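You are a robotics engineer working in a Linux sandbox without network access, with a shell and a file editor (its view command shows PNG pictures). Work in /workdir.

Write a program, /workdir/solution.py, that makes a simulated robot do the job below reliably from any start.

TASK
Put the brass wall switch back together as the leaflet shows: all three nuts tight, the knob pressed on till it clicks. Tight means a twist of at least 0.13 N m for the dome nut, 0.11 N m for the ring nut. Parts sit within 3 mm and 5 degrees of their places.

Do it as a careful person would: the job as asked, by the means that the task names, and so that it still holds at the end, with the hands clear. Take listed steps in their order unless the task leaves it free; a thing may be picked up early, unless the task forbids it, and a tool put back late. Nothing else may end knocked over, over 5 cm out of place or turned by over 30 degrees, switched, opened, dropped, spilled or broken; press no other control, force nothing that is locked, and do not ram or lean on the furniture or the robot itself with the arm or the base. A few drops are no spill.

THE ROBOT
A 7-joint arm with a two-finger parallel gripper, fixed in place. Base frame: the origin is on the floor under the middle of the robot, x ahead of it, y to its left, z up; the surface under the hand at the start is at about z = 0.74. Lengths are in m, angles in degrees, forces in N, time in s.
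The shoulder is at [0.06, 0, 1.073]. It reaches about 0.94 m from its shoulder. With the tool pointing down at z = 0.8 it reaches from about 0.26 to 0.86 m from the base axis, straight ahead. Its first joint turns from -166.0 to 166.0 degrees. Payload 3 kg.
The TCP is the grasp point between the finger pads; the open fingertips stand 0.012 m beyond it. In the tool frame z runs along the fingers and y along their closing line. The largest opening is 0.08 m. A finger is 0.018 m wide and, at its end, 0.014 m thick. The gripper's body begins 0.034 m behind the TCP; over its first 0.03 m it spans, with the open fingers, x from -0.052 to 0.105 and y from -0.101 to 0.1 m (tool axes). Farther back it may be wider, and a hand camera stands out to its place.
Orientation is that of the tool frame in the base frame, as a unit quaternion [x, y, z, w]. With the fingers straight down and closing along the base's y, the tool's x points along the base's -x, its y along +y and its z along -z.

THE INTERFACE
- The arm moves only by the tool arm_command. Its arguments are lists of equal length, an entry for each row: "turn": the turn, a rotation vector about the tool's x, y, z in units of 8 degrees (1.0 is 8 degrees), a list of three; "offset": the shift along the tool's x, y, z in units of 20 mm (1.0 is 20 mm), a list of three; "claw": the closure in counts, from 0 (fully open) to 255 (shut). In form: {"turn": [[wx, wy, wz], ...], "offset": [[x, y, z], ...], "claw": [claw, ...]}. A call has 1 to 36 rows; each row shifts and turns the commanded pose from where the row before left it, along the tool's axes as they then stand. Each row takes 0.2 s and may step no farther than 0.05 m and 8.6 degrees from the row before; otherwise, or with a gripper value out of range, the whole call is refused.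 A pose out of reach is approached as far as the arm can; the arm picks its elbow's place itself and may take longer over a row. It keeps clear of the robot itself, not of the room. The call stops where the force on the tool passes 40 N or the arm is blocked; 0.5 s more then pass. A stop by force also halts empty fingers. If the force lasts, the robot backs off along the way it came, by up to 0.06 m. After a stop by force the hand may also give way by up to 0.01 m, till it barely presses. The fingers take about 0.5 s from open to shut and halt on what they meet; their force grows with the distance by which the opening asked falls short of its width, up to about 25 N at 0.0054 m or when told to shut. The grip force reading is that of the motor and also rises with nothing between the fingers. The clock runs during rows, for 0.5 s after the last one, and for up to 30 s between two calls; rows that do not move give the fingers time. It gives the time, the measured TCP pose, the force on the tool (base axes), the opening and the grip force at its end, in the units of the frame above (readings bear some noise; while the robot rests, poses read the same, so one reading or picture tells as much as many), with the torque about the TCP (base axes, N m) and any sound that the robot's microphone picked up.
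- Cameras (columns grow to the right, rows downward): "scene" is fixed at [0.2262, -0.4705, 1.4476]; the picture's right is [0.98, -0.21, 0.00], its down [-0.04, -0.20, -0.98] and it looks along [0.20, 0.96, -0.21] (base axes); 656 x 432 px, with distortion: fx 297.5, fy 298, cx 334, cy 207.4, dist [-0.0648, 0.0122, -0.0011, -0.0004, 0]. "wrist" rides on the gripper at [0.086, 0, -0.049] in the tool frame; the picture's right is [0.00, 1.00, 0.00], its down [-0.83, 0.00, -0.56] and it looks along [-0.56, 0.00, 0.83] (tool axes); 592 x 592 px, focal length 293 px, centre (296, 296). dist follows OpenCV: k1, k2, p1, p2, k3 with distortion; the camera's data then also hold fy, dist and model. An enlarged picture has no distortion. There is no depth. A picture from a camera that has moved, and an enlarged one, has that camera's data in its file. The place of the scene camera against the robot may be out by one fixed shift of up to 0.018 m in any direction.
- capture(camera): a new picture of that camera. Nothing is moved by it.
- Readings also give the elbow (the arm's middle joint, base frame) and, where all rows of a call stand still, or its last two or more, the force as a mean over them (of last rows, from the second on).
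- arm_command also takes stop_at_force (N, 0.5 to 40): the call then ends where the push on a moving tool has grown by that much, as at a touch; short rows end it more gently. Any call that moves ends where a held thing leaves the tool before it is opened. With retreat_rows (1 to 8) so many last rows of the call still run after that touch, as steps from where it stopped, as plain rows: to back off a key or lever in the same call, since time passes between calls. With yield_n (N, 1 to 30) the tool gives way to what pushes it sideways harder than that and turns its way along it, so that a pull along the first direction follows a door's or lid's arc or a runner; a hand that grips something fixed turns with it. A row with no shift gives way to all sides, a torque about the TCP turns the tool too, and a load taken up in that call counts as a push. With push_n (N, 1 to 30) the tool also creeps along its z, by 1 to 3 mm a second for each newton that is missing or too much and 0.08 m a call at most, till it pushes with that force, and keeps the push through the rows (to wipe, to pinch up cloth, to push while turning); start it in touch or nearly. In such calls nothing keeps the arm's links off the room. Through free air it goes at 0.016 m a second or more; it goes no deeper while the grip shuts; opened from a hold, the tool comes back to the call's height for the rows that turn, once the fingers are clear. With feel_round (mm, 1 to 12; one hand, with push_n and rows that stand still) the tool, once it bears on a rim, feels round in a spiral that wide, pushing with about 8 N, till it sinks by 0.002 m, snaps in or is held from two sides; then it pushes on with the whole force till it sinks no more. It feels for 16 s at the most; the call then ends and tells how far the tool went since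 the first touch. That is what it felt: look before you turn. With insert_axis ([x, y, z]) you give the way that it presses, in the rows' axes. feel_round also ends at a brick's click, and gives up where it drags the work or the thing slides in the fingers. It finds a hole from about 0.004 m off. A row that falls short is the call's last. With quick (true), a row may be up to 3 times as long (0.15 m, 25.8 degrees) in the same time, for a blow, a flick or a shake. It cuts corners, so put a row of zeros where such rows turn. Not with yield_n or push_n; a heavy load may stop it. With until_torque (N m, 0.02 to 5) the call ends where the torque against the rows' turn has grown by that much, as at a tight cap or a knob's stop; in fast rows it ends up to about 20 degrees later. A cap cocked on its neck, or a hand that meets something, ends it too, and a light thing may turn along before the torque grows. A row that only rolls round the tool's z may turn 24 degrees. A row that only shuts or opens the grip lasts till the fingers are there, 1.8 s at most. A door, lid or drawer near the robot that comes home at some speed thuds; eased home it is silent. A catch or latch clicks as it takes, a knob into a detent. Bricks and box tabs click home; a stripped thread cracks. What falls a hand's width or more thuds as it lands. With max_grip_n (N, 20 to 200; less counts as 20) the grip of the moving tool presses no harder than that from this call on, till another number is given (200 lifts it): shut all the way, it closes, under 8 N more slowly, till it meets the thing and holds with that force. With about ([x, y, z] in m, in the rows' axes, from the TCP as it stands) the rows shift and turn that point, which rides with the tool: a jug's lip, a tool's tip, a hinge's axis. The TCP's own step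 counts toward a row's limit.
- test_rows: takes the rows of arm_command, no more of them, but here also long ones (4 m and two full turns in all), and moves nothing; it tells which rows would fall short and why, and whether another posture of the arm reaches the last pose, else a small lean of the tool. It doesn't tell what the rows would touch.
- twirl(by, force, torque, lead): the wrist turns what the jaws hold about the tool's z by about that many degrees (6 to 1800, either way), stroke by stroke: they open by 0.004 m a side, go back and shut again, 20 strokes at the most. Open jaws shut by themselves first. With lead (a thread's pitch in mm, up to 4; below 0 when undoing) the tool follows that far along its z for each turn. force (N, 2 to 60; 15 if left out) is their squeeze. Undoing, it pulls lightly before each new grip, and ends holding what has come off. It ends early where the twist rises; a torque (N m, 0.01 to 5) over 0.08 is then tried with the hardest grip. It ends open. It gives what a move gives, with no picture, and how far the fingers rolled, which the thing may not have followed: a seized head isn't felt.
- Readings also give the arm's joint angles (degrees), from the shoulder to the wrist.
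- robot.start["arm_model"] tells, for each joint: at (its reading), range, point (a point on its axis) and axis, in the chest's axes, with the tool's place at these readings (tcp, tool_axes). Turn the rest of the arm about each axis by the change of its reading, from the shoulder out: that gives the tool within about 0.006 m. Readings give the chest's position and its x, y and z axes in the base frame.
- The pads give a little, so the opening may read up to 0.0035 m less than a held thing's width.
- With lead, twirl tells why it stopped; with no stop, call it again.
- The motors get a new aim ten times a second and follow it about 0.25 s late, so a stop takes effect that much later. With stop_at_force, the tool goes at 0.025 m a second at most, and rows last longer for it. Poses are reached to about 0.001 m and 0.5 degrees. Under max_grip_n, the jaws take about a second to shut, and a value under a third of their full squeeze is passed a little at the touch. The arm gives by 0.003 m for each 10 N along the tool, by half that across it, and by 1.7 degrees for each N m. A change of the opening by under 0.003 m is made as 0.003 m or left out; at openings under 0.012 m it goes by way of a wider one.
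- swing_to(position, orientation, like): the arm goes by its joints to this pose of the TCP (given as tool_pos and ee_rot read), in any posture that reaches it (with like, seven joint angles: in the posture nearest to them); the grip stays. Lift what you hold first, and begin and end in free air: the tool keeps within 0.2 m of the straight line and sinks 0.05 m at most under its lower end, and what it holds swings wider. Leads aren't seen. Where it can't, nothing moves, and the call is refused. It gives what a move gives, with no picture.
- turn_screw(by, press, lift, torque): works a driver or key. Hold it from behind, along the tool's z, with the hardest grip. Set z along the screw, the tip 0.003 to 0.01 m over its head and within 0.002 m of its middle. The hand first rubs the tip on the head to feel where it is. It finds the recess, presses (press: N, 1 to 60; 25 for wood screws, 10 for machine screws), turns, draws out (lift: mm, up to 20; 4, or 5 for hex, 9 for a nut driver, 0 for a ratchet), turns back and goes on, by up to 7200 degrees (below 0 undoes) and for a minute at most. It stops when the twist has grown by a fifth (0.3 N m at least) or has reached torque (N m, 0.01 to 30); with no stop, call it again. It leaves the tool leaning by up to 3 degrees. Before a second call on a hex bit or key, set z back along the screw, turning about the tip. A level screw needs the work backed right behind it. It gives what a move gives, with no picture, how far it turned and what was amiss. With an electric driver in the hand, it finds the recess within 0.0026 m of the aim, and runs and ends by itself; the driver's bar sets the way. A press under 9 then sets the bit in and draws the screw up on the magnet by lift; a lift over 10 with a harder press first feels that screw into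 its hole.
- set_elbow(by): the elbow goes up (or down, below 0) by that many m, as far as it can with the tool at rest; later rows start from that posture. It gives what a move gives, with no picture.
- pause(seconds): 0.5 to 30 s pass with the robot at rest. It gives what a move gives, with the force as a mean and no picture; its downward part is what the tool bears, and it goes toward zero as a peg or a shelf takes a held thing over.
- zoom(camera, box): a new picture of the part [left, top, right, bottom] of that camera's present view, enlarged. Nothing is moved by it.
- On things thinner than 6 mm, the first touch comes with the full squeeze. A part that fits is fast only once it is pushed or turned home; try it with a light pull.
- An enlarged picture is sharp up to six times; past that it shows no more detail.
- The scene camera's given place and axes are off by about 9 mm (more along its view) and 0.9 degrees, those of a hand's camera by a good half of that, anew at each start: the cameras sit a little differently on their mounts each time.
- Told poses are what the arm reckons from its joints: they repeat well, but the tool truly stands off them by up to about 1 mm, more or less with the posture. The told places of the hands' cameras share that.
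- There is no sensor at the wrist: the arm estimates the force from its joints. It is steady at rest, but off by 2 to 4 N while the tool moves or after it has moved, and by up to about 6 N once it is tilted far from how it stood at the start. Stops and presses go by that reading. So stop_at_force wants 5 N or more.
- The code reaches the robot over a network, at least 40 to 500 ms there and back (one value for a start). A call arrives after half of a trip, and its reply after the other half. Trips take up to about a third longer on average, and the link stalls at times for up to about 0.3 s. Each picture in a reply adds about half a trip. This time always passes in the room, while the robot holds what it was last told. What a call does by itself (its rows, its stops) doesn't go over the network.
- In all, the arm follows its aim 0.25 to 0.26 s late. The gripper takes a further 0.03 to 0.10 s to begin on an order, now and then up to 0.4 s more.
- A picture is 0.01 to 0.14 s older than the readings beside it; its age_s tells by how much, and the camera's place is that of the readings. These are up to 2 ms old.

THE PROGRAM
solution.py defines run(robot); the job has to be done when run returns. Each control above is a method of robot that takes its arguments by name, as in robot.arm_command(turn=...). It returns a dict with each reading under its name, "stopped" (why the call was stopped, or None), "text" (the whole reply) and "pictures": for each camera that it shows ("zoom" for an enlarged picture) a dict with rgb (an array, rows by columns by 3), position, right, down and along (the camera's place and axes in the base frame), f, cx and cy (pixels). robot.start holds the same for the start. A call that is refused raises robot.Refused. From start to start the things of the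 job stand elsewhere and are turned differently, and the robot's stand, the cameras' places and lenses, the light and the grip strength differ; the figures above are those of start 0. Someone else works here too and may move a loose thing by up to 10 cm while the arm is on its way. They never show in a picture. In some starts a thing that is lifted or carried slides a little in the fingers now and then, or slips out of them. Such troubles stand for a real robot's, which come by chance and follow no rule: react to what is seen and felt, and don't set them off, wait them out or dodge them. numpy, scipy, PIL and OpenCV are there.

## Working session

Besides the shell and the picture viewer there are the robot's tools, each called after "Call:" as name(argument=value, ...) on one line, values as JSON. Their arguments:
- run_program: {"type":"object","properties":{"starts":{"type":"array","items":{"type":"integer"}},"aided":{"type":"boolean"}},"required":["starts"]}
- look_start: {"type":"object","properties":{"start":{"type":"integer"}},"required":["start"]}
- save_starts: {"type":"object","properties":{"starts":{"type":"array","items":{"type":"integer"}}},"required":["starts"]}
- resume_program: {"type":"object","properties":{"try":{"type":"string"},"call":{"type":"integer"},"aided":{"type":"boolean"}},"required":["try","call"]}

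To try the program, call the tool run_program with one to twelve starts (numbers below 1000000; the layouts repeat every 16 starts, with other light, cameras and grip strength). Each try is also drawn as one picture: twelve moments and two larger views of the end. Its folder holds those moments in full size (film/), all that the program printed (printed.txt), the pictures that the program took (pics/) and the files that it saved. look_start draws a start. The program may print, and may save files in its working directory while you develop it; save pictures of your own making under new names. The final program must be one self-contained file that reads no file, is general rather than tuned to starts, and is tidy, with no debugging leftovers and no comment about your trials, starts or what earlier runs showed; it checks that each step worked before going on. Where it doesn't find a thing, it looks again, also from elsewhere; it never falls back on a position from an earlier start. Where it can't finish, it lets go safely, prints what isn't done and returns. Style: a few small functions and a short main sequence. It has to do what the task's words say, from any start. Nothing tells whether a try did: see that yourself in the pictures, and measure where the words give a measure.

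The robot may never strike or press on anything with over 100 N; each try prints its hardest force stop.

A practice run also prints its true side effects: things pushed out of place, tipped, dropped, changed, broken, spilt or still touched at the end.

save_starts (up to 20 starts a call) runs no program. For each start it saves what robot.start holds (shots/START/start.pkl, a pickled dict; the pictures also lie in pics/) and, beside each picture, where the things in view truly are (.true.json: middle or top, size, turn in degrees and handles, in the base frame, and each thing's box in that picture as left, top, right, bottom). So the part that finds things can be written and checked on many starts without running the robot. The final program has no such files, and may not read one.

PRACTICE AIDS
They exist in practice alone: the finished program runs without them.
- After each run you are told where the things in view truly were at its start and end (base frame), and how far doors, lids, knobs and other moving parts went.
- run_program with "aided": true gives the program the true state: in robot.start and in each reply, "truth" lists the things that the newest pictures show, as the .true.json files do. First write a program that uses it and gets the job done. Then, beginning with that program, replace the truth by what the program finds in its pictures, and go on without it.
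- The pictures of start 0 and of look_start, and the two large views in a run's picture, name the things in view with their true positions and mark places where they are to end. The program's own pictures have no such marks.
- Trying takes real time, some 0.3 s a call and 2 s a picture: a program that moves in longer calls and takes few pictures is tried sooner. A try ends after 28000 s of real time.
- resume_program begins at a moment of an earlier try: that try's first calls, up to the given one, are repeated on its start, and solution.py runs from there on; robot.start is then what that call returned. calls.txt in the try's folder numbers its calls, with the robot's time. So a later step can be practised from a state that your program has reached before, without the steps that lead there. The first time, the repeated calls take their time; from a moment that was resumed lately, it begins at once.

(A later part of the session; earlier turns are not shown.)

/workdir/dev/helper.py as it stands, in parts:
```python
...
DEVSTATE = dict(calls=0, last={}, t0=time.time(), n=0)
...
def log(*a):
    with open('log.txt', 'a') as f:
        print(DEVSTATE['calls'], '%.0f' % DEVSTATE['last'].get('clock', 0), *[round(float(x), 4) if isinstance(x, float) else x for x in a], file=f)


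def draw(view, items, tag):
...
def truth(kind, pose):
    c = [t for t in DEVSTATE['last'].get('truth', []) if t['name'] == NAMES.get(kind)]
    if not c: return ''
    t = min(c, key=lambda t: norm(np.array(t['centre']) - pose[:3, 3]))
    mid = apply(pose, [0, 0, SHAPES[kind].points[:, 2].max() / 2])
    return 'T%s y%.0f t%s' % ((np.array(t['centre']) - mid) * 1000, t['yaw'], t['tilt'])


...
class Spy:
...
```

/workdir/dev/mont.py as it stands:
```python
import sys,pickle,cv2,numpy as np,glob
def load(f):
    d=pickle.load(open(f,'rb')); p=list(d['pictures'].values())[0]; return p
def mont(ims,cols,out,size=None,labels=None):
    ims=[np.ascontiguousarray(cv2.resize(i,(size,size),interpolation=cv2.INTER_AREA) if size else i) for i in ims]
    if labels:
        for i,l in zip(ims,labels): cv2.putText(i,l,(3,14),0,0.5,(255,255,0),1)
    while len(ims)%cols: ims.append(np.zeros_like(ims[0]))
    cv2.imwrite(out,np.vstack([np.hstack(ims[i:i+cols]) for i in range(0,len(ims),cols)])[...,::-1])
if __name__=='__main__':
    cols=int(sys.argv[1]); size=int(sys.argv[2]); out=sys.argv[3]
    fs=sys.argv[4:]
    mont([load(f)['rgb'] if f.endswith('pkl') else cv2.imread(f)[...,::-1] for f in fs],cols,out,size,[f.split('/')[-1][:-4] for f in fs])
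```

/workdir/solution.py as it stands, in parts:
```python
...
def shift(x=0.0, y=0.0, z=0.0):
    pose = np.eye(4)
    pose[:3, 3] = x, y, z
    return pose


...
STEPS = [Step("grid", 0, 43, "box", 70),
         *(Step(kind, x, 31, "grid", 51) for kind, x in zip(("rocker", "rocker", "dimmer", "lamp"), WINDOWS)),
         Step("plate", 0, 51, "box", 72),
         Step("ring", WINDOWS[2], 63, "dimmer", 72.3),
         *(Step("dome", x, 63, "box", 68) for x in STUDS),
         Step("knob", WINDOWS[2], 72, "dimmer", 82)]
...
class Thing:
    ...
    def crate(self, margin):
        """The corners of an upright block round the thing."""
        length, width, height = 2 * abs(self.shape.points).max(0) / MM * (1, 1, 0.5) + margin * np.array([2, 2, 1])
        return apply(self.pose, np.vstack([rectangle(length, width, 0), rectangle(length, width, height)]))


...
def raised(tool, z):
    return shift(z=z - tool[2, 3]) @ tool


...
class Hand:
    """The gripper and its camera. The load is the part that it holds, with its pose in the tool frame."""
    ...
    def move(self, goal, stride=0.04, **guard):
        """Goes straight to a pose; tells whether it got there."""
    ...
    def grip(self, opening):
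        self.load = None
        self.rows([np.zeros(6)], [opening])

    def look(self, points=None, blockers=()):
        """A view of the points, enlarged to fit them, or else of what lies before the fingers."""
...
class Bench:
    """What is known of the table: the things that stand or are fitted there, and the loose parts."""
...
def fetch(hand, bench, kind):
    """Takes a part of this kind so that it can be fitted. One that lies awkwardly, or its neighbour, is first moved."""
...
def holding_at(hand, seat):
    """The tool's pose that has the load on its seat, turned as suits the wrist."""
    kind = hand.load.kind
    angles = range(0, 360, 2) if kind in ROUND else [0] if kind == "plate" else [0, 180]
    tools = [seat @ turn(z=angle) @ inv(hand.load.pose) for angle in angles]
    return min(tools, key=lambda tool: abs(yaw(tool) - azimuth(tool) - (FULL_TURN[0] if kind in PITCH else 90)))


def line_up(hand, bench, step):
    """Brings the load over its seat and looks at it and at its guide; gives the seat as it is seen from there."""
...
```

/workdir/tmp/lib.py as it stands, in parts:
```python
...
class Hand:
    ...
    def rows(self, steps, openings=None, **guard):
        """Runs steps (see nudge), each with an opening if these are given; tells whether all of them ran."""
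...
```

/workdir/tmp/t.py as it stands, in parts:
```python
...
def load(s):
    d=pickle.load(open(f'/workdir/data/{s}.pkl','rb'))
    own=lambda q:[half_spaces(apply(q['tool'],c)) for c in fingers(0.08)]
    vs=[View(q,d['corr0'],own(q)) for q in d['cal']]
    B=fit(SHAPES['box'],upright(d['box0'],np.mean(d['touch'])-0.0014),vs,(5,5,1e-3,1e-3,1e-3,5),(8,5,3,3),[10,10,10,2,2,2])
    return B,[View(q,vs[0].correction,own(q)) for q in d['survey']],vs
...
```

```bash
cd /workdir; cat src/50_bench* src/60_handling*
```

```text
TABLE = 0.74
RIM = 43 * MM
TABLE_AREA = (-0.46, 0.46, -0.24, 0.16)


class Bench:
    """What is known of the table: the things that stand or are fitted there, and the loose parts."""

    def __init__(self, box):
        self.box, self.table = box, box[2, 3]
        self.fixed, self.loose = [Thing("box", box)], []

    def others(self, part=None):
        return [thing for thing in self.fixed + self.loose if thing is not part]

    def fitted(self, kind):
        return next(thing for thing in self.fixed if thing.kind == kind)

    def finished(self):
        return [Thing(step.kind, step.seat(self.box)) for step in STEPS]


def sight_box(view, guess):
    """The box's pose as one view has it, with a camera that may be out of place; None if it isn't there."""
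    shape = SHAPES["box"]
    guesses = [match(shape, shift(z=rise * MM) @ guess, [view], 0.03, (-3, -1.5, 0, 1.5, 3), 2 * MM) for rise in range(-18, 19, 9)]
    pose, share = max((settle(shape, pose, [view], (10, 10, 15, 1, 1, 5), 4 * MM) for pose in guesses), key=lambda pair: pair[1])
    log("sight", round(share, 2), pose[:3, 3] * 1000)  # DEV
    return pose if share > 0.6 and view.contains(view.project(apply(pose, shape.points))).mean() > 0.8 else None


def find_box(hand):
    """Looks round for the box. Its frame has y away from the robot."""
    for bearing in azimuth(shift(*hand.robot.start["tool_pos"])) + np.array([-35, -60, -10, -85, 15, 40]):
        frame = shift(*SHOULDER[:2], TABLE) @ turn(z=bearing)
        hand.move(tool_at(frame @ shift(0.56, 0, 0.35), 0))
        view = hand.look()
        for spot, _ in colour_spots("box", [view], frame, (0.45, 0.9, -0.3, 0.3), 2):
            box = sight_box(view, pin_down("box", spot, [view])[0])
            if box is not None:
                return upright(box, TABLE) @ turn(z=180 * (wrap(azimuth(box) - heading(box)) < 0))
    raise Setback("the box wasn't found")


def box_views(hand, box, stations):
    for *place, roll in stations:
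        hand.move(tool_at(box @ shift(*place), roll))
        yield hand.look(Thing("box", box).crate(15))


def feel_table(hand, box):
    """The table's height, by a light touch of both fingers on the box's rim."""
    rim = box @ shift(z=RIM + TIPS) @ DOWN
    hand.grip(0.041)
    hand.move(shift(z=0.07) @ rim)
    hand.move(shift(z=0.012) @ rim)
    touched = not hand.move(shift(z=-0.012) @ rim, MM, stop_at_force=7)
    table = hand.pose[2, 3] - RIM - TIPS
    hand.move(shift(z=0.07) @ rim)
    if not touched or abs(table - box[2, 3]) > 0.009:
        raise Setback("the box's rim wasn't felt")
    return table


def calibrate(hand):
    """Finds the box, and from views all round it how the camera sits on the hand."""
    hand.grip(OPEN)
    box = find_box(hand)
    views = list(box_views(hand, box, [(-0.17, -0.04, 0.28, -90), (0, -0.06, 0.28, 0), (0.17, -0.04, 0.28, 90), (0, 0, 0.28, 180)]))
    seen = [sight_box(view, box) for view in views]
    if any(pose is None for pose in seen):
        raise Setback("the box wasn't seen from all sides")
    box = shift(*np.mean(seen, 0)[:2, 3], TABLE) @ turn(z=heading(np.mean(seen, 0)))
    hand.correction = shift(*np.mean([(box - pose)[:3, 3] @ view.told[:3, :3] for view, pose in zip(views, seen)], 0))
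    views += box_views(hand, box, [(0, 0, 0.13, roll) for roll in (180, 90, 0, -90)])
    box = upright(box, feel_table(hand, box))
    for view in views:
        view.correction = hand.correction
    for some in (views[:4], views):
        box = fit(SHAPES["box"], box, some, (5, 5, 0.001, 0.001, 0.001, 5), (10, 7, 5, 3, 3), [10, 10, 10, 1, 1, 1])
        for view in views:
            hand.correction = view.correction = some[0].correction
    log("mount", step_between(np.eye(4), hand.correction), box[:3, 3] * 1000, heading(box), np.array([support(SHAPES["box"], box, view) for view in views]))  # DEV
    if min(support(SHAPES["box"], box, view) for view in views) < 0.5:
        raise Setback("the views of the box disagree")
    return Bench(box)


def travel(hand, bench, goal):
    """Goes up, over and down to a pose, no higher than it takes to keep clear."""
    points = points_of(bench.fixed)
    for height in bench.table + np.array([0.13, 0.18, 0.24, 0.3]):
        start, end = (raised(pose, max(pose[2, 3], height)) for pose in (hand.aim, goal))
        if min(clearance(pose, hand.opening, points, bench.table, hand.load) for pose in path(start, end, 0.02)) > 6 * MM:
            break
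    for pose in (start, end, goal):
        if norm(step_between(hand.aim, pose)) > 1 and not hand.move(pose):
            raise Setback("the arm didn't get where it was sent")


def look_round(hand, bench, height):
    hand.grip(OPEN)
    for x, y, roll in [(-0.25, -0.06, -90), (0, -0.09, 0), (-0.25, -0.06, 90), (0, 0, 180), (0.25, -0.06, 90), (0.25, -0.06, -90)]:
        travel(hand, bench, tool_at(bench.box @ shift(x, y, height), roll))
        yield hand.look()
        note_truth(bench)  # DEV


def find_leaflet(views, box):
    pose, share = pin_down("leaflet", box @ shift(y=0.135), views, np.arange(-4, 4.1, 0.8))
    log("leaflet", step_between(box, pose)[[0, 1, 5]], round(share, 2))  # DEV
    if share < 0.4:
        raise Setback("the leaflet wasn't found")
    return Thing("leaflet", pose)


def survey(hand, bench, kinds, height=0.29):
    """Looks over the table for the leaflet and for the loose parts of these kinds, the largest first."""
    views = list(look_round(hand, bench, height))
    bench.fixed = [thing for thing in bench.fixed if thing.kind != "leaflet"]
    blockers = [thing.solids[0] for thing in bench.fixed] + bench.fitted("box").solids[1:2]
    for view in views:
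        view.blockers = list(blockers)
    bench.fixed.append(find_leaflet(views, bench.box))
    bench.loose = []
    taken = [bench.fitted("box").crate(3), bench.fixed[-1].points]
    for view in views:
        view.blockers += bench.fixed[-1].solids
    for kind in sorted(kinds, key=list(COLOURS).index):
        pose, share, colour = None, 0, 0
        for spot, likeness in colour_spots(kind, views, bench.box, TABLE_AREA, 6, taken):
            if likeness > max(share * colour * 1.2, 0.2):
                pose, share, colour = max((pose, share, colour), (*pin_down(kind, spot, views), likeness), key=lambda entry: entry[1] * entry[2])
        log("survey", kind, round(share, 2), round(colour, 2), share and step_between(bench.box, pose)[[0, 1, 5]].round(1), share and truth(kind, pose))  # DEV
        if share > 0.4 and colour > 0.2:
            bench.loose.append(Thing(kind, pose))
            taken.append(bench.loose[-1].crate(2))
            for view in views:
                view.blockers.append(half_spaces(taken[-1]))
HOVER = 0.135


def check_place(hand, bench, part):
    """Looks closely at a loose part and brings its pose up to date."""
    view = hand.look(part.crate(22), solids_of(bench.fixed))
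    pose, share = pin_down(part.kind, part.pose, [view])
    log("check", part.kind, round(share, 2), step_between(part.pose, pose)[[0, 1, 5]]); draw(view, [(part.kind, pose)], "check")  # DEV
    if share < 0.45:
        raise Setback(f"the {part.kind} isn't where it was seen")
    part.pose = pose


def check_load(hand, bench):
    """Looks at the held part, which may have slid between the pads, and brings its pose up to date."""
    load, tool = hand.load, hand.pose
    held = Thing(load.kind, tool @ load.pose)
    view = hand.look(held.crate(6), solids_of(bench.fixed))
    along_pads = abs(load.pose[1, :3]) < 0.7
    freedom = np.where(along_pads, (1, 1, 0.3), 0.3).tolist() + np.where(along_pads, 0.3, 1).tolist()
    pose, share = settle(held.shape, held.pose, [view], freedom, MM)
    log("load", load.kind, round(share, 2), step_between(held.pose, pose), hand.opening, truth(load.kind, pose)); draw(view, [(load.kind, pose)], "load")  # DEV
    if share < 0.45:
        slid = match(held.shape, held.pose, [view], 0.008, np.arange(-20, 21, 2), 0.5 * MM, tool @ turn(x=90))
        slid, more = settle(held.shape, slid, [view], np.multiply(freedom, 3), MM)
        log("slid", round(more, 2), step_between(held.pose, slid)); draw(view, [(load.kind, slid)], "slid")  # DEV
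        pose = slid if more > share else pose
    load.pose = inv(tool) @ pose


def pick_up(hand, bench, part):
    """Takes a part from the table; tells whether it can be fitted from this grasp."""
    for look in (True, False):
        grasp, merit = best_grasp(part, bench.others(part))
        if grasp is None:
            raise Setback(f"there is no way to grasp the {part.kind}")
        tool = part.pose @ grasp.tool
        travel(hand, bench, raised(tool, bench.table + HOVER))
        if look:
            hand.grip(OPEN)
            check_place(hand, bench, part)
    log("grasp", part.kind, grasp.note, round(merit, 1), truth(part.kind, part.pose))  # DEV
    hand.grip(grasp.opening)
    hand.move(raised(tool, bench.table + 0.105))
    if hand.move(shift(z=0.022) @ tool, 0.005, stop_at_force=10):
        hand.move(tool, 0.002, stop_at_force=8)
    log("down", step_between(tool, hand.pose), hand.reply["stopped"] or "")  # DEV
    if hand.pose[2, 3] > tool[2, 3] + 2 * MM:
        raise Setback(f"the hand met something on its way to the {part.kind}")
    hand.grip(0)
    log("width", hand.opening, hand.reply["gripper_force"])  # DEV
    if abs(hand.opening - grasp.width + 0.7 * MM) > 2.5 * MM:
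        raise Setback(f"the fingers closed on {hand.opening / MM:.0f} mm instead of the {part.kind}")
    bench.loose.remove(part)
    hand.load = Thing(part.kind, inv(grasp.tool))
    hand.load.pose[[0, 2], 3] = (inv(hand.pose) @ part.pose)[[0, 2], 3]
    hand.move(shift(z=0.004) @ hand.aim, 0.002)
    return grasp.direct


def free_place(hand, bench):
    """A pose before the box where the load can be set down and then be taken as it has to be fitted."""
    held = upright(hand.pose @ hand.load.pose, bench.table)
    others = bench.others() + bench.finished()
    points = points_of(others)
    spots = apply(bench.box, lattice(np.arange(-0.32, 0.33, 0.02), np.arange(-0.19, -0.04, 0.02), 0).reshape(-1, 3))
    for room in (20 * MM, 10 * MM, 4 * MM):
        for spot in sorted(spots, key=lambda spot: norm(spot - held[:3, 3])):
            for angle in (0, 30, -30, 60, -60, 90, -90):
                part = Thing(hand.load.kind, shift(*spot) @ turn(z=heading(held) + angle))
                tool = part.pose @ inv(hand.load.pose)
                if (slack(tool) > 0.02 and apply(inv(bench.box), part.points)[:, 1].min() > -0.225
                        and clearance(tool, hand.opening + 0.01, points, bench.table - room, hand.load) > room
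                        and best_grasp(part, others, direct=True)[1] > 12):
                    return part
    raise Setback("there is no free place on the table")


def lower(hand, z, force=7):
    """Lowers the tool straight till it bears on something, at most a little past a height; gives what is left."""
    hand.move(raised(hand.aim, z - 0.001 - force * 0.3 * MM), 0.0012, stop_at_force=force)
    log("lower", round((hand.pose[2, 3] - z) * 1000, 1), hand.reply["wrist_force"], bool(hand.reply["stopped"]))  # DEV
    return hand.pose[2, 3] - z


def let_go(hand, bench):
    """Opens a little and draws straight up."""
    hand.grip(min(hand.opening + (3.5 if hand.opening < 0.015 else 7) * MM, OPEN))
    hand.move(raised(hand.aim, max(hand.aim[2, 3], bench.table + HOVER)))


def set_down(hand, bench):
    """Puts the load on a free place."""
    part = free_place(hand, bench)
    log("set down", part.kind, step_between(bench.box, part.pose)[[0, 1, 5]])  # DEV
    travel(hand, bench, shift(z=0.045) @ part.pose @ inv(hand.load.pose))
    check_load(hand, bench)
    goal = part.pose @ inv(hand.load.pose)
    if hand.move(shift(z=0.005) @ goal, 0.004, stop_at_force=8):
        lower(hand, goal[2, 3], 6)
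    let_go(hand, bench)
    bench.loose.append(part)


def merit(part, others):
    return best_grasp(part, [thing for thing in others if thing is not part])[1]


def clear_the_way(hand, bench):
    """Moves those parts away from the box that the growing assembly would hem in."""
    for part in list(bench.loose):
        later = bench.fixed + bench.finished()[:[step.kind for step in STEPS].index(part.kind)]
        if merit(part, later) < min(merit(part, bench.others()) - 1, 6):
            log("early", part.kind, merit(part, later), merit(part, bench.others()))  # DEV
            pick_up(hand, bench, part)
            set_down(hand, bench)


def fetch(hand, bench, kind):
    """Takes a part of this kind so that it can be fitted. One that lies awkwardly, or its neighbour, is first moved."""
    for _ in range(4):
        part = max((part for part in bench.loose if part.kind == kind), key=lambda part: merit(part, bench.others()), default=None)
        if part is None:
            raise Setback(f"no {kind} was found")
        if merit(part, bench.others()) < min(merit(part, bench.fixed) - 3, 3):
            part = max((other for other in bench.loose if other is not part),
                       key=lambda other: min(merit(part, bench.others(other)), merit(other, bench.others())))
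        if pick_up(hand, bench, part) and part.kind == kind:
            return
        set_down(hand, bench)
    raise Setback(f"the {kind} couldn't be taken upright")
```

```bash
cd /workdir; cat src/70_fitting* src/90_main* dev/helper.py dev/off.py dev/build.sh
```

```text
OVER = 88 * MM
FULL_TURN = (186, -94)
NEAR_MISSES = [(0, 0), (0, 0), (1, 0), (-1, 0), (0, 1), (0, -1), (2, 0), (-2, 0)]


def refit(hand, bench, thing, points, freedom):
    """The pose of a thing on the box as it looks from here, and how well the view bears it out."""
    held = [Thing(hand.load.kind, hand.pose @ hand.load.pose)] if hand.load else []
    view = hand.look(points, solids_of(other for other in bench.fixed + held if other is not thing))
    pose, share = settle(thing.shape, thing.pose, [view], freedom, 1.2 * MM)
    log("refit", thing.kind, round(share, 2), step_between(thing.pose, pose), truth(thing.kind, pose)); draw(view, [(thing.kind, pose)], "refit")  # DEV
    return pose, share


def holding_at(hand, seat):
    """The tool's pose that has the load on its seat, turned as suits the wrist."""
    kind = hand.load.kind
    angles = range(0, 360, 2) if kind in ROUND else [0] if kind == "plate" else [0, 180]
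    tools = [seat @ turn(z=angle) @ inv(hand.load.pose) for angle in angles]
    return min(tools, key=lambda tool: abs(yaw(tool) - azimuth(tool) - (FULL_TURN[0] if kind in PITCH else 90)))


def line_up(hand, bench, step):
    """Brings the load over its seat and looks at it and at its guide; gives the seat as it is seen from there."""
    seat, guide = step.seat(bench.box), bench.fitted(step.guide)
    travel(hand, bench, holding_at(hand, raised(seat, bench.table + OVER)))
    check_load(hand, bench)
    pose, share = refit(hand, bench, guide, guide.crate(2), (1, 1, 0.2, 0.05, 0.05, 0.3))
    return upright(pose if share > 0.3 else guide.pose, seat[2, 3]) @ shift(0 if step.guide == "dimmer" else step.x * MM)


def bring_home(hand, bench, step):
    """Lowers the load onto its seat, or a nut or the knob onto its spindle; gives the pose of the seat."""
    depth = (step.entry - step.z) * MM
    for miss in NEAR_MISSES:
        seat = line_up(hand, bench, step) @ shift(*np.multiply(miss, MM))
        goal = holding_at(hand, seat)
        hand.move(raised(goal, hand.aim[2, 3]))
        hand.move(shift(z=depth + 0.004) @ goal, 0.003, stop_at_force=8)
        log("entry", step_between(goal, hand.pose), hand.reply["stopped"] or "")  # DEV
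        rest = goal[2, 3] + depth * (step.kind in ROUND)
        if any(lower(hand, rest, 5 if step.kind in ROUND else 7) < 1.3 * MM for _ in range(1 if step.kind in ROUND else 3)):
            return seat
    raise Setback(f"the {step.kind} wouldn't go onto its seat")


def inspect(hand, bench, part, step):
    """Looks at a part on the box from two sides, brings its pose up to date and tells how high over its seat it stands."""
    views, roll = [], yaw(hand.aim) - azimuth(hand.aim)
    for _ in range(2):
        if views:
            hand.move(tool_at(hand.aim, roll + (90 if roll < 45 else -90)))
        views.append(hand.look(part.crate(6), solids_of(bench.others(part))))
    pose, share = settle(part.shape, part.pose, views, (1, 1, 2) + ((0.01,) * 3 if part.kind in ROUND else (1,) * 3), 2 * MM)
    log("inspect", part.kind, round(share, 2), step_between(step.seat(bench.box), pose), truth(part.kind, pose)); draw(views[1], [(part.kind, pose)], "inspect")  # DEV
    if share < 0.35:
        raise Setback(f"the {part.kind} isn't seen in its place")
    part.pose = pose
    return pose[2, 3] - step.seat(bench.box)[2, 3]


def fit_part(hand, bench, step):
    fetch(hand, bench, step.kind)
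    seat = bring_home(hand, bench, step)
    if step.kind in PITCH:
        seat = start_thread(hand, seat)
    elif step.kind == "knob":
        push_knob(hand, seat)
    let_go(hand, bench)
    bench.fixed.append(Thing(step.kind, seat))
    if step.kind not in PITCH:
        inspect(hand, bench, bench.fixed[-1], step)


def start_thread(hand, seat):
    """Gives the held nut its first turn; tells where it then stands."""
    nut, sink = raised(seat, (hand.pose @ hand.load.pose)[2, 3]), PITCH[hand.load.kind] * np.ptp(FULL_TURN) / 360
    poses = [nut @ shift(z=-(sink + 0.5 * MM) * share) @ turn(z=-np.ptp(FULL_TURN) * share) @ inv(nut) @ hand.aim for share in np.linspace(0, 1, 36)]
    hand.rows([step_between(*pair) for pair in zip(poses, poses[1:])])
    hand.aim = hand.pose
    log("started", hand.reply["wrist_force"], hand.reply["stopped"] or "", truth(hand.load.kind, nut))  # DEV
    return nut @ shift(z=-sink)


def strokes(hand, nut, tips, rolls, count):
    """Turns a nut stroke by stroke between two rolls of the wrist, with the fingertips at a height."""
    start, sweep = tool_at(raised(nut.pose, tips + TIPS), rolls[0]), rolls[0] - rolls[1]
    rows = int(np.ceil(sweep / 23.5))
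    forth, rest, wide = [(0, 0, 0, 0, 0, sweep / rows)] * rows, [np.zeros(6)], 0.0235
    for pose in (raised(start, hand.aim[2, 3]), start):
        hand.move(pose)
    for number in range(count):
        back = list(-np.array(forth)) + rest if number else []
        if not hand.rows(back + rest + forth + 2 * rest, [wide] * len(back) + [0] * (rows + 2) + [wide]):
            hand.aim = hand.pose
            raise Setback(f"the hand was stopped in turning the {nut.kind} nut")
        log("stroke", truth(nut.kind, nut.pose))  # DEV
    hand.aim = start @ turn(z=sweep)


def tighten(hand, bench, step):
    """Runs a nut down by long strokes over the switches, then by short ones between them till the fingers slip."""
    nut, seat, pitch = bench.fixed[-1], step.seat(bench.box), PITCH[step.kind]
    across = wrap(heading(bench.box) + 180 - azimuth(seat))
    hand.grip(0.0235)
    for _ in range(8):
        hand.move(raised(hand.aim, bench.table + 0.11))
        left = inspect(hand, bench, nut, step)
        count = min(int((left - (2 if step.kind == "ring" else 0.6) * MM) / pitch * 360 / np.ptp(FULL_TURN) + 0.5), 4)
        log("left", left * 1000, count)  # DEV
        if count < 1:
            break
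        strokes(hand, nut, max(nut.pose[2, 3] + 1.5 * MM, bench.table + 0.0708), FULL_TURN, count)
        nut.pose = nut.pose @ shift(z=-count * pitch * np.ptp(FULL_TURN) / 360)
    strokes(hand, nut, seat[2, 3] + 2.5 * MM, (across + 28, across - 28), int((left + 0.5 * MM) / pitch * 360 / 56) + 4)
    nut.pose = raised(nut.pose, seat[2, 3])
    let_go(hand, bench)
    log("left at last", inspect(hand, bench, nut, step) * 1000)  # DEV


def push_knob(hand, seat):
    lower(hand, holding_at(hand, seat)[2, 3] - 0.002, 28)
def run(robot):
    hand, bench = Hand(robot), None
    jobs = [(job, step) for step in STEPS for job in (fit_part, tighten)[:1 + (step.kind in PITCH)]]
    for attempt in range(6):
        try:
            bench = bench or calibrate(hand)
            if hand.load:
                set_down(hand, bench)
            let_go(hand, bench)
            survey(hand, bench, [step.kind for job, step in jobs if job is fit_part])
            clear_the_way(hand, bench)
            while jobs:
                job, step = jobs[0]
                log("=====", job.__name__, step.kind); keep(hand, bench, len(jobs))  # DEV
                job(hand, bench, step)
                jobs.pop(0)
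            break
        except (Setback, robot.Refused) as trouble:
            print("Setback:", trouble)
            log("SETBACK", trouble)  # DEV
    hand.move(raised(hand.aim, bench.table + 0.25))
    print("Not done: " + ", ".join(f"{job.__name__} {step.kind}" for job, step in jobs) if jobs else "The switch is together.")
import pickle, time, traceback
np.set_printoptions(precision=1, suppress=True, linewidth=200, legacy='1.25')
DEVSTATE = dict(calls=0, last={}, t0=time.time(), n=0)
NAMES = dict(grid='switch grid', rocker='rocker switch', dimmer='dimmer module', lamp='pilot lamp', plate='brass cover plate', dome='dome nut', ring='ring nut', knob='dimmer knob')
KNOWN = {'stopped', 'text', 'clock', 'tool_pos', 'ee_rot', 'wrist_force', 'mean force', 'torque', 'grip_width', 'gripper_force', 'joint angles', 'elbow', "joints allow a turn about the tool's z of", 'chest position', 'chest axes', 'truth', 'pictures', 'arm_model'}


def log(*a):
    with open('log.txt', 'a') as f:
        print(DEVSTATE['calls'], '%.0f' % DEVSTATE['last'].get('clock', 0), *[round(float(x), 4) if isinstance(x, float) else x for x in a], file=f)


def draw(view, items, tag):
    im = view.rgb.copy()
    for kind, T in items:
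        for u in contour(SHAPES[kind], T, view, 7)[1]: cv2.circle(im, tuple((u * 16).astype(int)), 14, (0, 255, 0), -1, cv2.LINE_AA, 4)
    cv2.imwrite('%04d_%s_%s.jpg' % (DEVSTATE['calls'], tag, items[0][0]), im[..., ::-1], [1, 88])
    with open('views.pkl', 'ab') as f:
        pickle.dump(dict(call=DEVSTATE['calls'], tag=tag, items=items, correction=view.correction, blockers=view.blockers, last={k: v for k, v in DEVSTATE['last'].items() if k in ('tool_pos', 'ee_rot', 'grip_width', 'truth')}), f)


def truth(kind, pose):
    c = [t for t in DEVSTATE['last'].get('truth', []) if t['name'] == NAMES.get(kind)]
    if not c: return ''
    t = min(c, key=lambda t: norm(np.array(t['centre']) - pose[:3, 3]))
    mid = apply(pose, [0, 0, SHAPES[kind].points[:, 2].max() / 2])
    return 'T%s y%.0f t%s' % ((np.array(t['centre']) - mid) * 1000, t['yaw'], t['tilt'])


def note_truth(bench):
    seen = DEVSTATE.setdefault('odd', set())
    for t in DEVSTATE['last'].get('truth', []):
        if t['name'] in NAMES.values():
            p = apply(inv(bench.box), np.array(t['centre'])) * 1000
            key = (t['name'], tuple(t['centre']))
            if key not in seen and DEVSTATE.get('slips'): log('AFTER', t['name'], p, 'yaw', t['yaw'], 'tilt', t['tilt'], t['foot_top_z'])
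            seen.add(key)
    DEVSTATE['box'] = bench.box


def keep(hand, bench, left):
    state = dict(left=left, correction=hand.correction, mount=hand.mount, aim=hand.aim, asked=hand.asked, box=bench.box,
                 fixed=[(t.kind, t.pose) for t in bench.fixed], loose=[(t.kind, t.pose) for t in bench.loose],
                 more={k: v for k, v in vars(bench).items() if k not in ('box', 'table', 'fixed', 'loose')}, f=DEVSTATE['f'])
    pickle.dump(state, open('state_%04d.pkl' % DEVSTATE['calls'], 'wb'))


class Spy:
    def __init__(self, robot):
        self.robot, self.start, self.Refused = robot, robot.start, robot.Refused
        DEVSTATE['last'] = robot.start
        DEVSTATE['f'] = robot.start.get('pictures', {}).get('wrist', {}).get('f')

    def __getattr__(self, name):
        def call(**kw):
            r = getattr(self.robot, name)(**kw)
            DEVSTATE['calls'] += 1; DEVSTATE['last'] = {**DEVSTATE['last'], **r}
            extra = {k: v for k, v in r.items() if k not in KNOWN and 'times;' not in k and not k.startswith('stopped')}
            if extra: log('EXTRA', extra)
            if r.get('stopped') and 'changed by as much' not in r['stopped']: log('STOPPED', r['stopped'], r.get('wrist_force'))
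            if 'left the tool' in (r.get('stopped') or '') or 'thud' in str(r.get('heard')):
                DEVSTATE['slips'] = 1
                log('SLIP at', apply(inv(DEVSTATE['box']), np.array(r['tool_pos'])) * 1000)
            return r
        return call


real_run = run


def run(robot):
    try:
        real_run(Spy(robot))
    except Exception:
        log(traceback.format_exc()); print(traceback.format_exc()[-600:])
import subprocess, glob, json, pickle, sys, os, time
subprocess.run('cd /workdir && dev/build.sh tmp/lib.py src/[0-9]*', shell=True)
exec(open('/workdir/tmp/lib.py').read())
np.set_printoptions(precision=1, suppress=True, linewidth=200, legacy='1.25')
VERBOSE = [True]
def log(*a):
    if VERBOSE[0]: print(*[round(float(x), 3) if isinstance(x, float) else x for x in a])
def draw(*a): pass
def truth(*a): return ''
def keep(*a): pass
def overlay(view, items):
    im = view.rgb.copy()
    for (kind, T), c in zip(items, [(0, 255, 0), (255, 0, 255), (0, 255, 255)] * 9):
        for u in contour(SHAPES[kind], T, view, 6)[1]: cv2.circle(im, tuple((u * 16).astype(int)), 14, c, -1, cv2.LINE_AA, 4)
    return im
class Run:
    def __init__(s, name):
        s.dir = '/workdir/runs/' + name
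        zooms = [int(l.split()[0]) for l in open(s.dir + '/calls.txt') if l.strip().endswith('zoom')]
        s.files = dict(zip(zooms, sorted(glob.glob(s.dir + '/pics/*_zoom.png'), key=lambda f: int(os.path.basename(f).split('_')[0]))))
        s.states = {int(f[-8:-4]): pickle.load(open(f, 'rb')) for f in sorted(glob.glob(s.dir + '/state_*.pkl'))}
        s.recs = []
        if os.path.exists(s.dir + '/views.pkl'):
            f = open(s.dir + '/views.pkl', 'rb')
            while f.peek(1): s.recs.append(pickle.load(f))
    def state(s, call):
        return s.states[max([c for c in s.states if c <= call] or [min(s.states)])]
    def picture(s, call):
        p = json.load(open(s.files[call][:-3] + 'json')); p['rgb'] = cv2.imread(s.files[call])[..., ::-1].copy(); return p
    def view(s, call, opening=0.08):
        rec = [r for r in s.recs if r['call'] == call]
        if rec: return View(s.picture(call), rec[0]['correction'], rec[0]['blockers'])
        st = s.state(call); v = View(s.picture(call), st['correction'])
        v.blockers = [half_spaces(apply(v.told @ inv(st['mount']), c)) for c in fingers(opening)]
        return v
    def bench(s, call):
        st = s.state(call); b = Bench(st['box']); b.fixed = [Thing(*t) for t in st['fixed']]; b.loose = [Thing(*t) for t in st['loose']]; return b
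sys.path.insert(0, '/workdir/dev')
from mont import mont
#!/bin/bash
# usage: build.sh out files...
out=$1; shift; : > $out; first=1
for f in "$@"; do [ $first = 1 ] || printf '\n\n' >> $out; first=0; cat $f >> $out; done
```

View /workdir/start0/pics/000_scene.png

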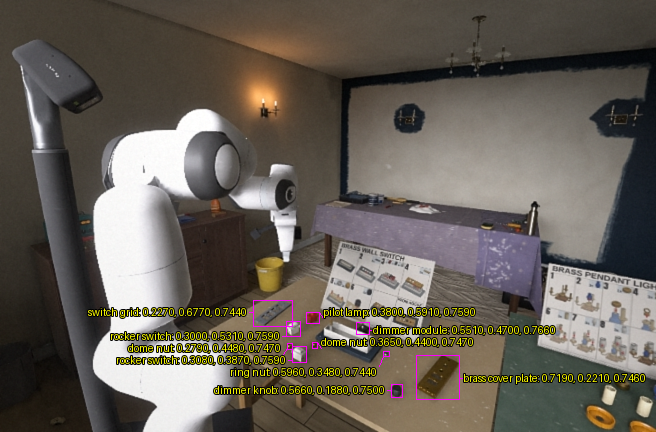

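```bash
cd /workdir; ls runs | tail -30; ls runs/020_start0 | head -80; grep -n "=====" runs/020_start0/log.txt; tail -30 runs/020_start0/log.txt; nproc
```

```text
016_start1
016_start10
016_start12
016_start13
016_start2
016_start3
016_start4
016_start5
016_start6
016_start7
016_start8
016_start9
017_start14
017_start15
018_start0
019_start0
019_start4
019_start9
020_start0
020_start1
020_start10
020_start11
020_start12
020_start13
020_start2
020_start3
020_start5
020_start6
020_start7
020_start8
0042_check_grid.jpg
0052_load_grid.jpg
0053_refit_box.jpg
0061_inspect_grid.jpg
0064_check_rocker.jpg
0074_load_rocker.jpg
0075_refit_grid.jpg
0083_inspect_rocker.jpg
0086_check_rocker.jpg
0096_load_rocker.jpg
0097_refit_grid.jpg
0105_inspect_rocker.jpg
0108_check_dimmer.jpg
0118_load_dimmer.jpg
0125_check_dimmer.jpg
0136_load_dimmer.jpg
0137_refit_grid.jpg
0145_inspect_dimmer.jpg
0148_check_lamp.jpg
0158_load_lamp.jpg
0159_refit_grid.jpg
0167_inspect_lamp.jpg
0170_check_plate.jpg
0180_load_plate.jpg
0181_refit_box.jpg
0189_inspect_plate.jpg
0192_check_ring.jpg
0203_load_ring.jpg
0210_check_ring.jpg
0221_load_ring.jpg
0222_refit_dimmer.jpg
0233_inspect_ring.jpg
0243_inspect_ring.jpg
0250_inspect_ring.jpg
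0268_inspect_ring.jpg
0271_check_dome.jpg
0281_load_dome.jpg
0282_refit_box.jpg
0293_inspect_dome.jpg
0303_inspect_dome.jpg
0311_inspect_dome.jpg
0329_inspect_dome.jpg
0332_check_dome.jpg
0342_load_dome.jpg
0349_check_dome.jpg
0360_load_dome.jpg
0361_refit_box.jpg
0372_inspect_dome.jpg
0382_inspect_dome.jpg
0390_inspect_dome.jpg
0407_inspect_dome.jpg
0410_check_knob.jpg
0420_load_knob.jpg
0421_refit_dimmer.jpg
0430_inspect_knob.jpg
calls.txt
film
film.png
log.txt
pics
printed.txt
solution.py
state_0039.pkl
state_0061.pkl
state_0083.pkl
state_0105.pkl
state_0145.pkl
state_0167.pkl
state_0189.pkl
state_0228.pkl
state_0268.pkl
state_0288.pkl
state_0329.pkl
state_0367.pkl
state_0407.pkl
state_0445.pkl
state_0460.pkl
state_0475.pkl
state_0490.pkl
state_0505.pkl
18:39 71 ===== fit_part grid
28:61 132 ===== fit_part rocker
38:83 168 ===== fit_part rocker
48:105 204 ===== fit_part dimmer
65:145 270 ===== fit_part lamp
75:167 307 ===== fit_part plate
85:189 348 ===== fit_part ring
102:228 424 ===== tighten ring
127:268 529 ===== fit_part dome
137:288 572 ===== tighten dome
163:329 684 ===== fit_part dome
180:367 753 ===== tighten dome
205:407 861 ===== fit_part knob
220:445 925 ===== fit_part knob
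224:460 954 ===== fit_part knob
228:475 984 ===== fit_part knob
232:490 1014 ===== fit_part knob
236:505 1043 ===== fit_part knob
414 875 down [-0.1  0.3 -1.1  0.   0.1 -0.1] 
415 876 width 0.0262 25.4
420 885 load knob 0.82 [ 0.7 -0.1 -0.3 -0.  -0.1 -0. ] 0.0262 T[-0.   0.4  0.2] y-65 t0
421 885 refit dimmer 0.96 [ 0.  -0.4 -0.   0.   0.  -0. ] T[-0.4  1.2  0.4] y-46 t0
423 888 entry [ -0.2  -0.2 -14.4   0.    0.2  -0.1] 
424 890 lower -2.5 [1.1, -1.4, 0.1] False
425 894 lower -3.3 [-4.1, -2.9, 13.4] False
427 897 short [ 0.7  0.7  6.7  0.   0.  -0. ] None
430 900 inspect knob 0.29 [ 0.5  0.7 -0.5 -0.  -0.  -0.4] T[ 0.1 -0.3 -4.8] y-65 t0
430 900 SETBACK the knob isn't seen in its place
445 925 leaflet [ -3.4 127.1   0.1] 0.82
445 925 survey knob 0 0 0 0
445 925 ===== fit_part knob
445 925 SETBACK no knob was found
460 954 leaflet [ -3.6 127.3   0.1] 0.91
460 954 survey knob 0 0 0 0
460 954 ===== fit_part knob
460 954 SETBACK no knob was found
475 984 leaflet [ -3.6 127.1   0.1] 0.84
475 984 survey knob 0 0 0 0
475 984 ===== fit_part knob
475 984 SETBACK no knob was found
490 1014 leaflet [ -3.4 126.9   0.2] 0.79
490 1014 survey knob 0 0 0 0
490 1014 ===== fit_part knob
490 1014 SETBACK no knob was found
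505 1043 leaflet [ -3.4 126.9   0.1] 0.78
505 1043 survey knob 0 0 0 0
505 1043 ===== fit_part knob
505 1043 SETBACK no knob was found
2
```

```bash
cd /workdir; cat > dev/resume.py <<'EOF'
"""usage: resume.py try statecall experiment.py  -> solution.py with the state embedded"""
import sys, pickle, subprocess, glob
name, call, exp = sys.argv[1], int(sys.argv[2]), sys.argv[3]
state = pickle.load(open('/workdir/runs/%s/state_%04d.pkl' % (name, call), 'rb'))
subprocess.run('cd /workdir && dev/build.sh solution.py src/[0-9]* dev/helper.py ' + exp, shell=True)
open('/workdir/solution.py', 'a').write('''

STATE = pickle.loads(%r)


def run(robot):
    spy = Spy(robot)
    DEVSTATE['calls'], DEVSTATE['f'], DEVSTATE['box'] = %d, STATE['f'], STATE['box']
    spy.start = dict(robot.start)
    spy.start['pictures'] = dict(wrist=dict(rgb=np.zeros((592, 592, 3), np.uint8), f=STATE['f'], cx=296, cy=296, position=[0, 0, 0], right=[1, 0, 0], down=[0, 1, 0], along=[0, 0, 1]))
    hand = Hand(spy)
    hand.correction, hand.mount, hand.aim, hand.asked = STATE['correction'], STATE['mount'], STATE['aim'], STATE['asked']
    bench = Bench(STATE['box'])
    bench.fixed, bench.loose = [Thing(*t) for t in STATE['fixed']], [Thing(*t) for t in STATE['loose']]
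    vars(bench).update(STATE.get('more', {}))
    try:
        experiment(spy, hand, bench)
    except Exception:
        log(traceback.format_exc()); print(traceback.format_exc()[-600:])
''' % (pickle.dumps(state), call))
EOF
cat > dev/x1.py <<'EOF'
def experiment(robot, hand, bench):
    step = STEPS[-1]
    fetch(hand, bench, 'knob')
    seat = line_up(hand, bench, step)
    goal = holding_at(hand, seat)
    hand.move(raised(goal, hand.aim[2, 3]))
    hand.move(shift(z=0.012) @ goal, 0.003)
    for k in range(26):
        hand.move(shift(z=0.011 - k * 0.001) @ goal, 0.002)
        hand.aim = shift(z=0.011 - k * 0.001) @ goal
        r = robot.pause(seconds=0.5); hand.reply = r
        foot = (hand.pose @ hand.load.pose)[2, 3] - bench.table
        log('k', k, round(foot * 1000, 1), r['wrist_force'], truth('knob', hand.pose @ hand.load.pose))
        print(k, round(foot * 1000, 1), r['wrist_force'], r.get('heard'))
        if r['wrist_force'][2] > 32: break
    hand.grip(0.034)
    hand.move(shift(z=0.05) @ hand.pose)
    v = hand.look(Thing('knob', seat).crate(15)); draw(v, [('knob', seat)], 'k')
    log(truth('knob', seat))
EOF
python dev/resume.py 020_start0 407 dev/x1.py; sed -n 405,409p runs/020_start0/calls.txt
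```

```text
405 858.0 s zoom
406 861.3 s arm_command
407 861.4 s zoom
408 864.2 s arm_command
409 865.5 s arm_command
```

Call:
resume_program(try="020_start0", call=407, aided=true)

```text
start 0: the program ran to its end; ended at 947 s after 71 calls; force stops 0; side effects: none; picture: runs/021_start0/film.png
truly, at the start (base frame, m): switch grid middle [0.227, 0.677, 0.744], turned 51.0 degrees; rocker switch middle [0.3, 0.531, 0.759], turned 118.0 degrees; rocker switch middle [0.308, 0.387, 0.759], turned -137.0 degrees; dimmer module middle [0.551, 0.47, 0.766], turned -57.0 degrees; pilot lamp middle [0.38, 0.591, 0.759], turned 115.0 degrees; brass cover plate middle [0.719, 0.221, 0.746], turned 36.0 degrees; dome nut middle [0.365, 0.44, 0.747], turned 166.0 degrees; dome nut middle [0.279, 0.448, 0.747], turned 37.0 degrees; ring nut middle [0.596, 0.348, 0.744], turned -143.0 degrees; dimmer knob middle [0.566, 0.188, 0.75], turned 117.0 degrees
truly, at the end (base frame, m): switch grid middle [0.488, 0.432, 0.787], turned 135.0 degrees; rocker switch middle [0.455, 0.465, 0.79], turned 135.0 degrees; rocker switch middle [0.477, 0.443, 0.79], turned -45.0 degrees; pilot lamp middle [0.521, 0.4, 0.79], turned 135.0 degrees; brass cover plate middle [0.488, 0.432, 0.797], turned -45.0 degrees; dome nut middle [0.541, 0.378, 0.811], turned 34.0 degrees; dome nut middle [0.434, 0.485, 0.811], turned -68.0 degrees; dimmer knob middle [0.499, 0.422, 0.817], turned -64.0 degrees; leaflet middle [0.642, 0.591, 0.873], turned -45.0 degrees
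0 82.6 [-0.5, -4.4, 0.3] None
1 82.6 [-0.5, -4.3, 0.3] None
2 81.5 [-1.4, -2.1, -0.2] None
3 80.2 [-1.5, -3.0, -0.2] None
4 79.2 [-0.4, -2.2, -1.7] None
5 78.0 [-0.6, -1.7, -0.1] None
6 76.9 [0.4, -1.8, 1.1] None
7 76.1 [-0.1, -1.7, 0.5] None
8 75.1 [0.9, -1.6, 1.3] None
9 73.8 [0.9, -2.0, 0.1] None
10 72.9 [-0.4, -0.4, -0.2] None
11 71.9 [-0.2, -2.5, 0.0] None
12 70.9 [-1.8, -1.4, 0.5] None
13 69.6 [1.1, -1.5, 1.0] None
14 68.7 [0.5, -3.3, 1.1] None
15 67.7 [0.2, -2.6, 0.8] None
16 67.2 [0.0, -1.7, 2.6] None
17 67.2 [0.1, -1.7, 3.7] None
18 67.2 [-1.6, -2.3, 6.0] None
19 67.2 [-2.2, -2.9, 8.0] None
20 67.2 [-2.9, -3.7, 10.2] None
21 67.1 [-3.6, -4.2, 12.5] None
22 67.1 [-3.0, -2.2, 14.0] None
23 67.1 [-4.9, -5.3, 16.9] None
24 67.0 [-4.3, -3.3, 18.3] None
25 67.0 [-6.3, -6.4, 21.2] None
```

```bash
cd /workdir; ls runs/021_start0 runs/021_start0/pics | head -40; grep -v " k " runs/021_start0/log.txt | tail -20; grep " k " runs/021_start0/log.txt | tail -12
```

```text
runs/021_start0:
0410_check_knob.jpg
0420_load_knob.jpg
0421_refit_dimmer.jpg
0478_k_knob.jpg
calls.txt
film
film.png
log.txt
pics
printed.txt
solution.py
views.pkl

runs/021_start0/pics:
457_zoom.json
457_zoom.png
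460_zoom.json
460_zoom.png
470_zoom.json
470_zoom.png
471_zoom.json
471_zoom.png
530_zoom.json
530_zoom.png
410 866 check knob 0.88 [-0.1 -0.5 -0. ]
410 866 grasp knob (0, 0, 0, 8, 47.6, 248) 16.0 T[ 0.9 -1.1 -0.3] y117 t0
414 875 down [-0.4 -0.2 -0.5 -0.2  0.1  0. ] 
415 876 width 0.0262 25.6
420 885 load knob 0.8 [ 0.9  0.1  0.1  0.2 -0.2 -0. ] 0.0262 T[0.5 0.  0.3] y-65 t0
421 885 refit dimmer 0.97 [-0.  -0.3 -0.   0.  -0.   0. ] T[-0.4  1.1  0.4] y-46 t0
466 934 short [-0.6 -0.4 -5.1  0.2  0.2 -0.1] None
468 936 short [-0.6 -0.4 -6.1  0.2  0.2 -0.1] None
470 938 short [-0.6 -0.4 -7.1  0.2  0.2 -0.1] None
472 940 short [-0.6 -0.4 -8.   0.3  0.1 -0.1] None
474 943 short [-0.6 -0.4 -9.   0.2  0.2 -0.1] None
478 947 T[-0.3  1.1 -5.3] y-64 t0
453 920 k 14 68.7 [0.5, -3.3, 1.1] T[-0.4 -0.3 -0. ] y-63 t0
455 922 k 15 67.7 [0.2, -2.6, 0.8] T[-0.1 -0.4 -0. ] y-63 t0
457 924 k 16 67.2 [0.0, -1.7, 2.6] T[-0.1 -0.4 -0.5] y-63 t0
459 926 k 17 67.2 [0.1, -1.7, 3.7] T[-0.2  0.4 -0.5] y-63 t0
461 929 k 18 67.2 [-1.6, -2.3, 6.0] T[-0.2  0.3 -0.5] y-63 t0
463 931 k 19 67.2 [-2.2, -2.9, 8.0] T[-0.2  0.3 -0.5] y-63 t0
465 933 k 20 67.2 [-2.9, -3.7, 10.2] T[-0.2  0.3 -0.5] y-63 t0
467 935 k 21 67.1 [-3.6, -4.2, 12.5] T[-0.2  0.3 -0.4] y-63 t0
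469 937 k 22 67.1 [-3.0, -2.2, 14.0] T[-0.2  0.3 -0.4] y-63 t0
471 939 k 23 67.1 [-4.9, -5.3, 16.9] T[-0.2  0.3 -0.4] y-63 t0
473 942 k 24 67.0 [-4.3, -3.3, 18.3] T[-0.2  0.3 -0.3] y-63 t0
475 944 k 25 67.0 [-6.3, -6.4, 21.2] T[-0.2  0.3 -0.3] y-63 t0
```

View /workdir/runs/021_start0/film.png

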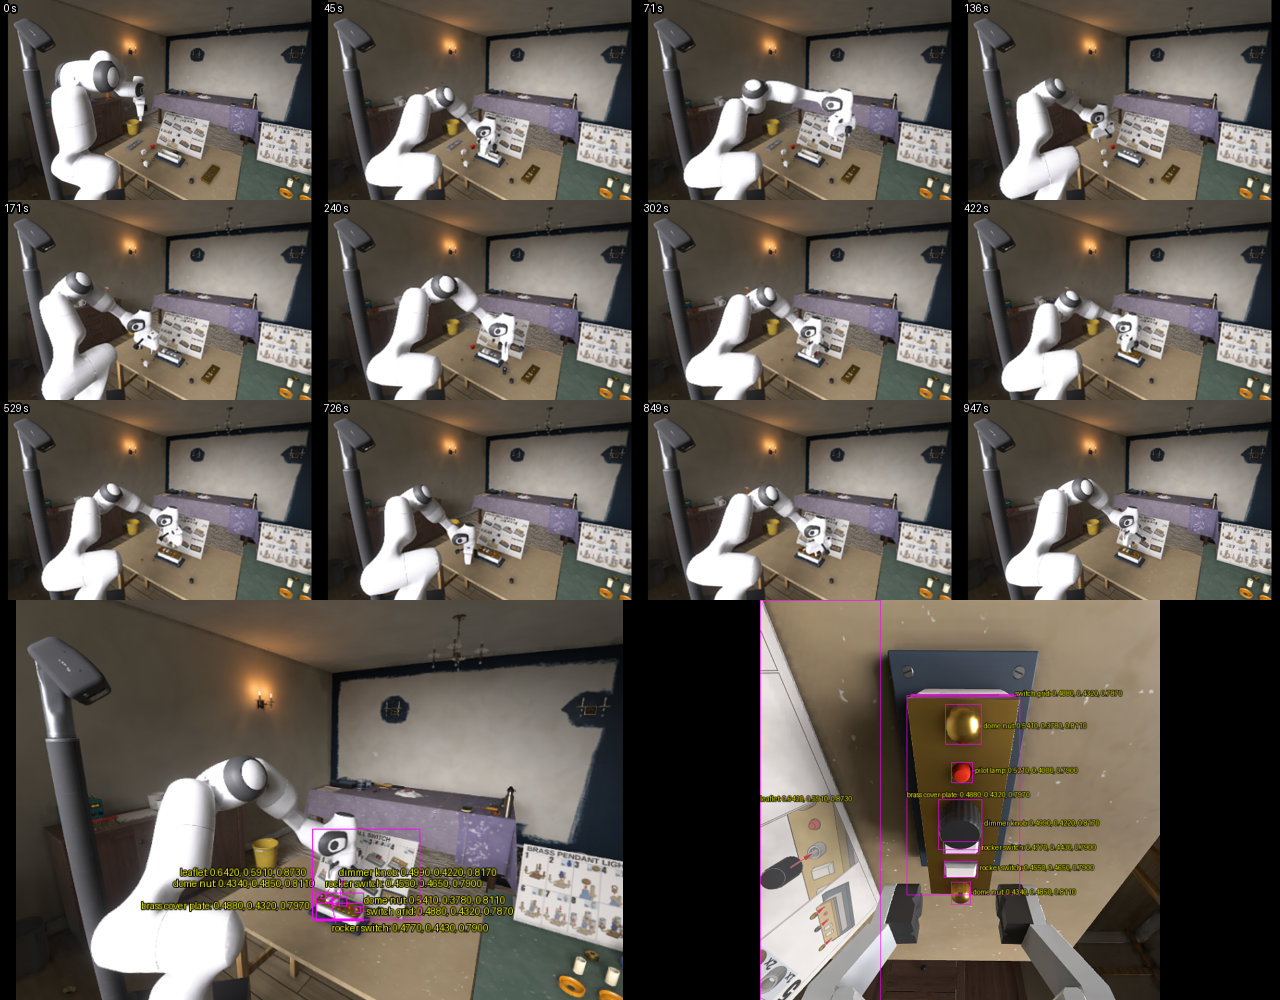

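```bash
cd /workdir; cat > dev/x1.py <<'EOF'
def experiment(robot, hand, bench):
    step = STEPS[-1]
    fetch(hand, bench, 'knob')
    seat = line_up(hand, bench, step)
    goal = holding_at(hand, seat)
    hand.move(raised(goal, hand.aim[2, 3]))
    hand.move(shift(z=0.012) @ goal, 0.003)
    hand.move(shift(z=-0.004) @ goal, 0.002)
    for k in range(24):
        hand.rows([(0, 0, 1, 0, 0, 0), (0, 0, 0, 0, 0, 0), (0, 0, 0, 0, 0, 0), (0, 0, 0, 0, 0, 0)])
        r = hand.reply
        foot = (hand.pose @ hand.load.pose)[2, 3] - bench.table
        log('k', k, round(foot * 1000, 1), r['wrist_force'], truth('knob', hand.pose @ hand.load.pose))
        print(k, round(foot * 1000, 1), r['wrist_force'], r.get('heard'), truth('knob', hand.pose @ hand.load.pose))
        if r['wrist_force'][2] > 35 or r['stopped']: break
    print(r['text'])
    # light pull
    hand.aim = hand.pose
    for k in range(20):
        hand.rows([(0, 0, -1, 0, 0, 0), (0, 0, 0, 0, 0, 0), (0, 0, 0, 0, 0, 0), (0, 0, 0, 0, 0, 0)])
        r = hand.reply
        foot = (hand.pose @ hand.load.pose)[2, 3] - bench.table
        print('up', k, round(foot * 1000, 1), r['wrist_force'], r.get('heard'), truth('knob', hand.pose @ hand.load.pose))
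        if foot > 0.072: break
EOF
python dev/resume.py 020_start0 407 dev/x1.py
```

```text
(no output)
```

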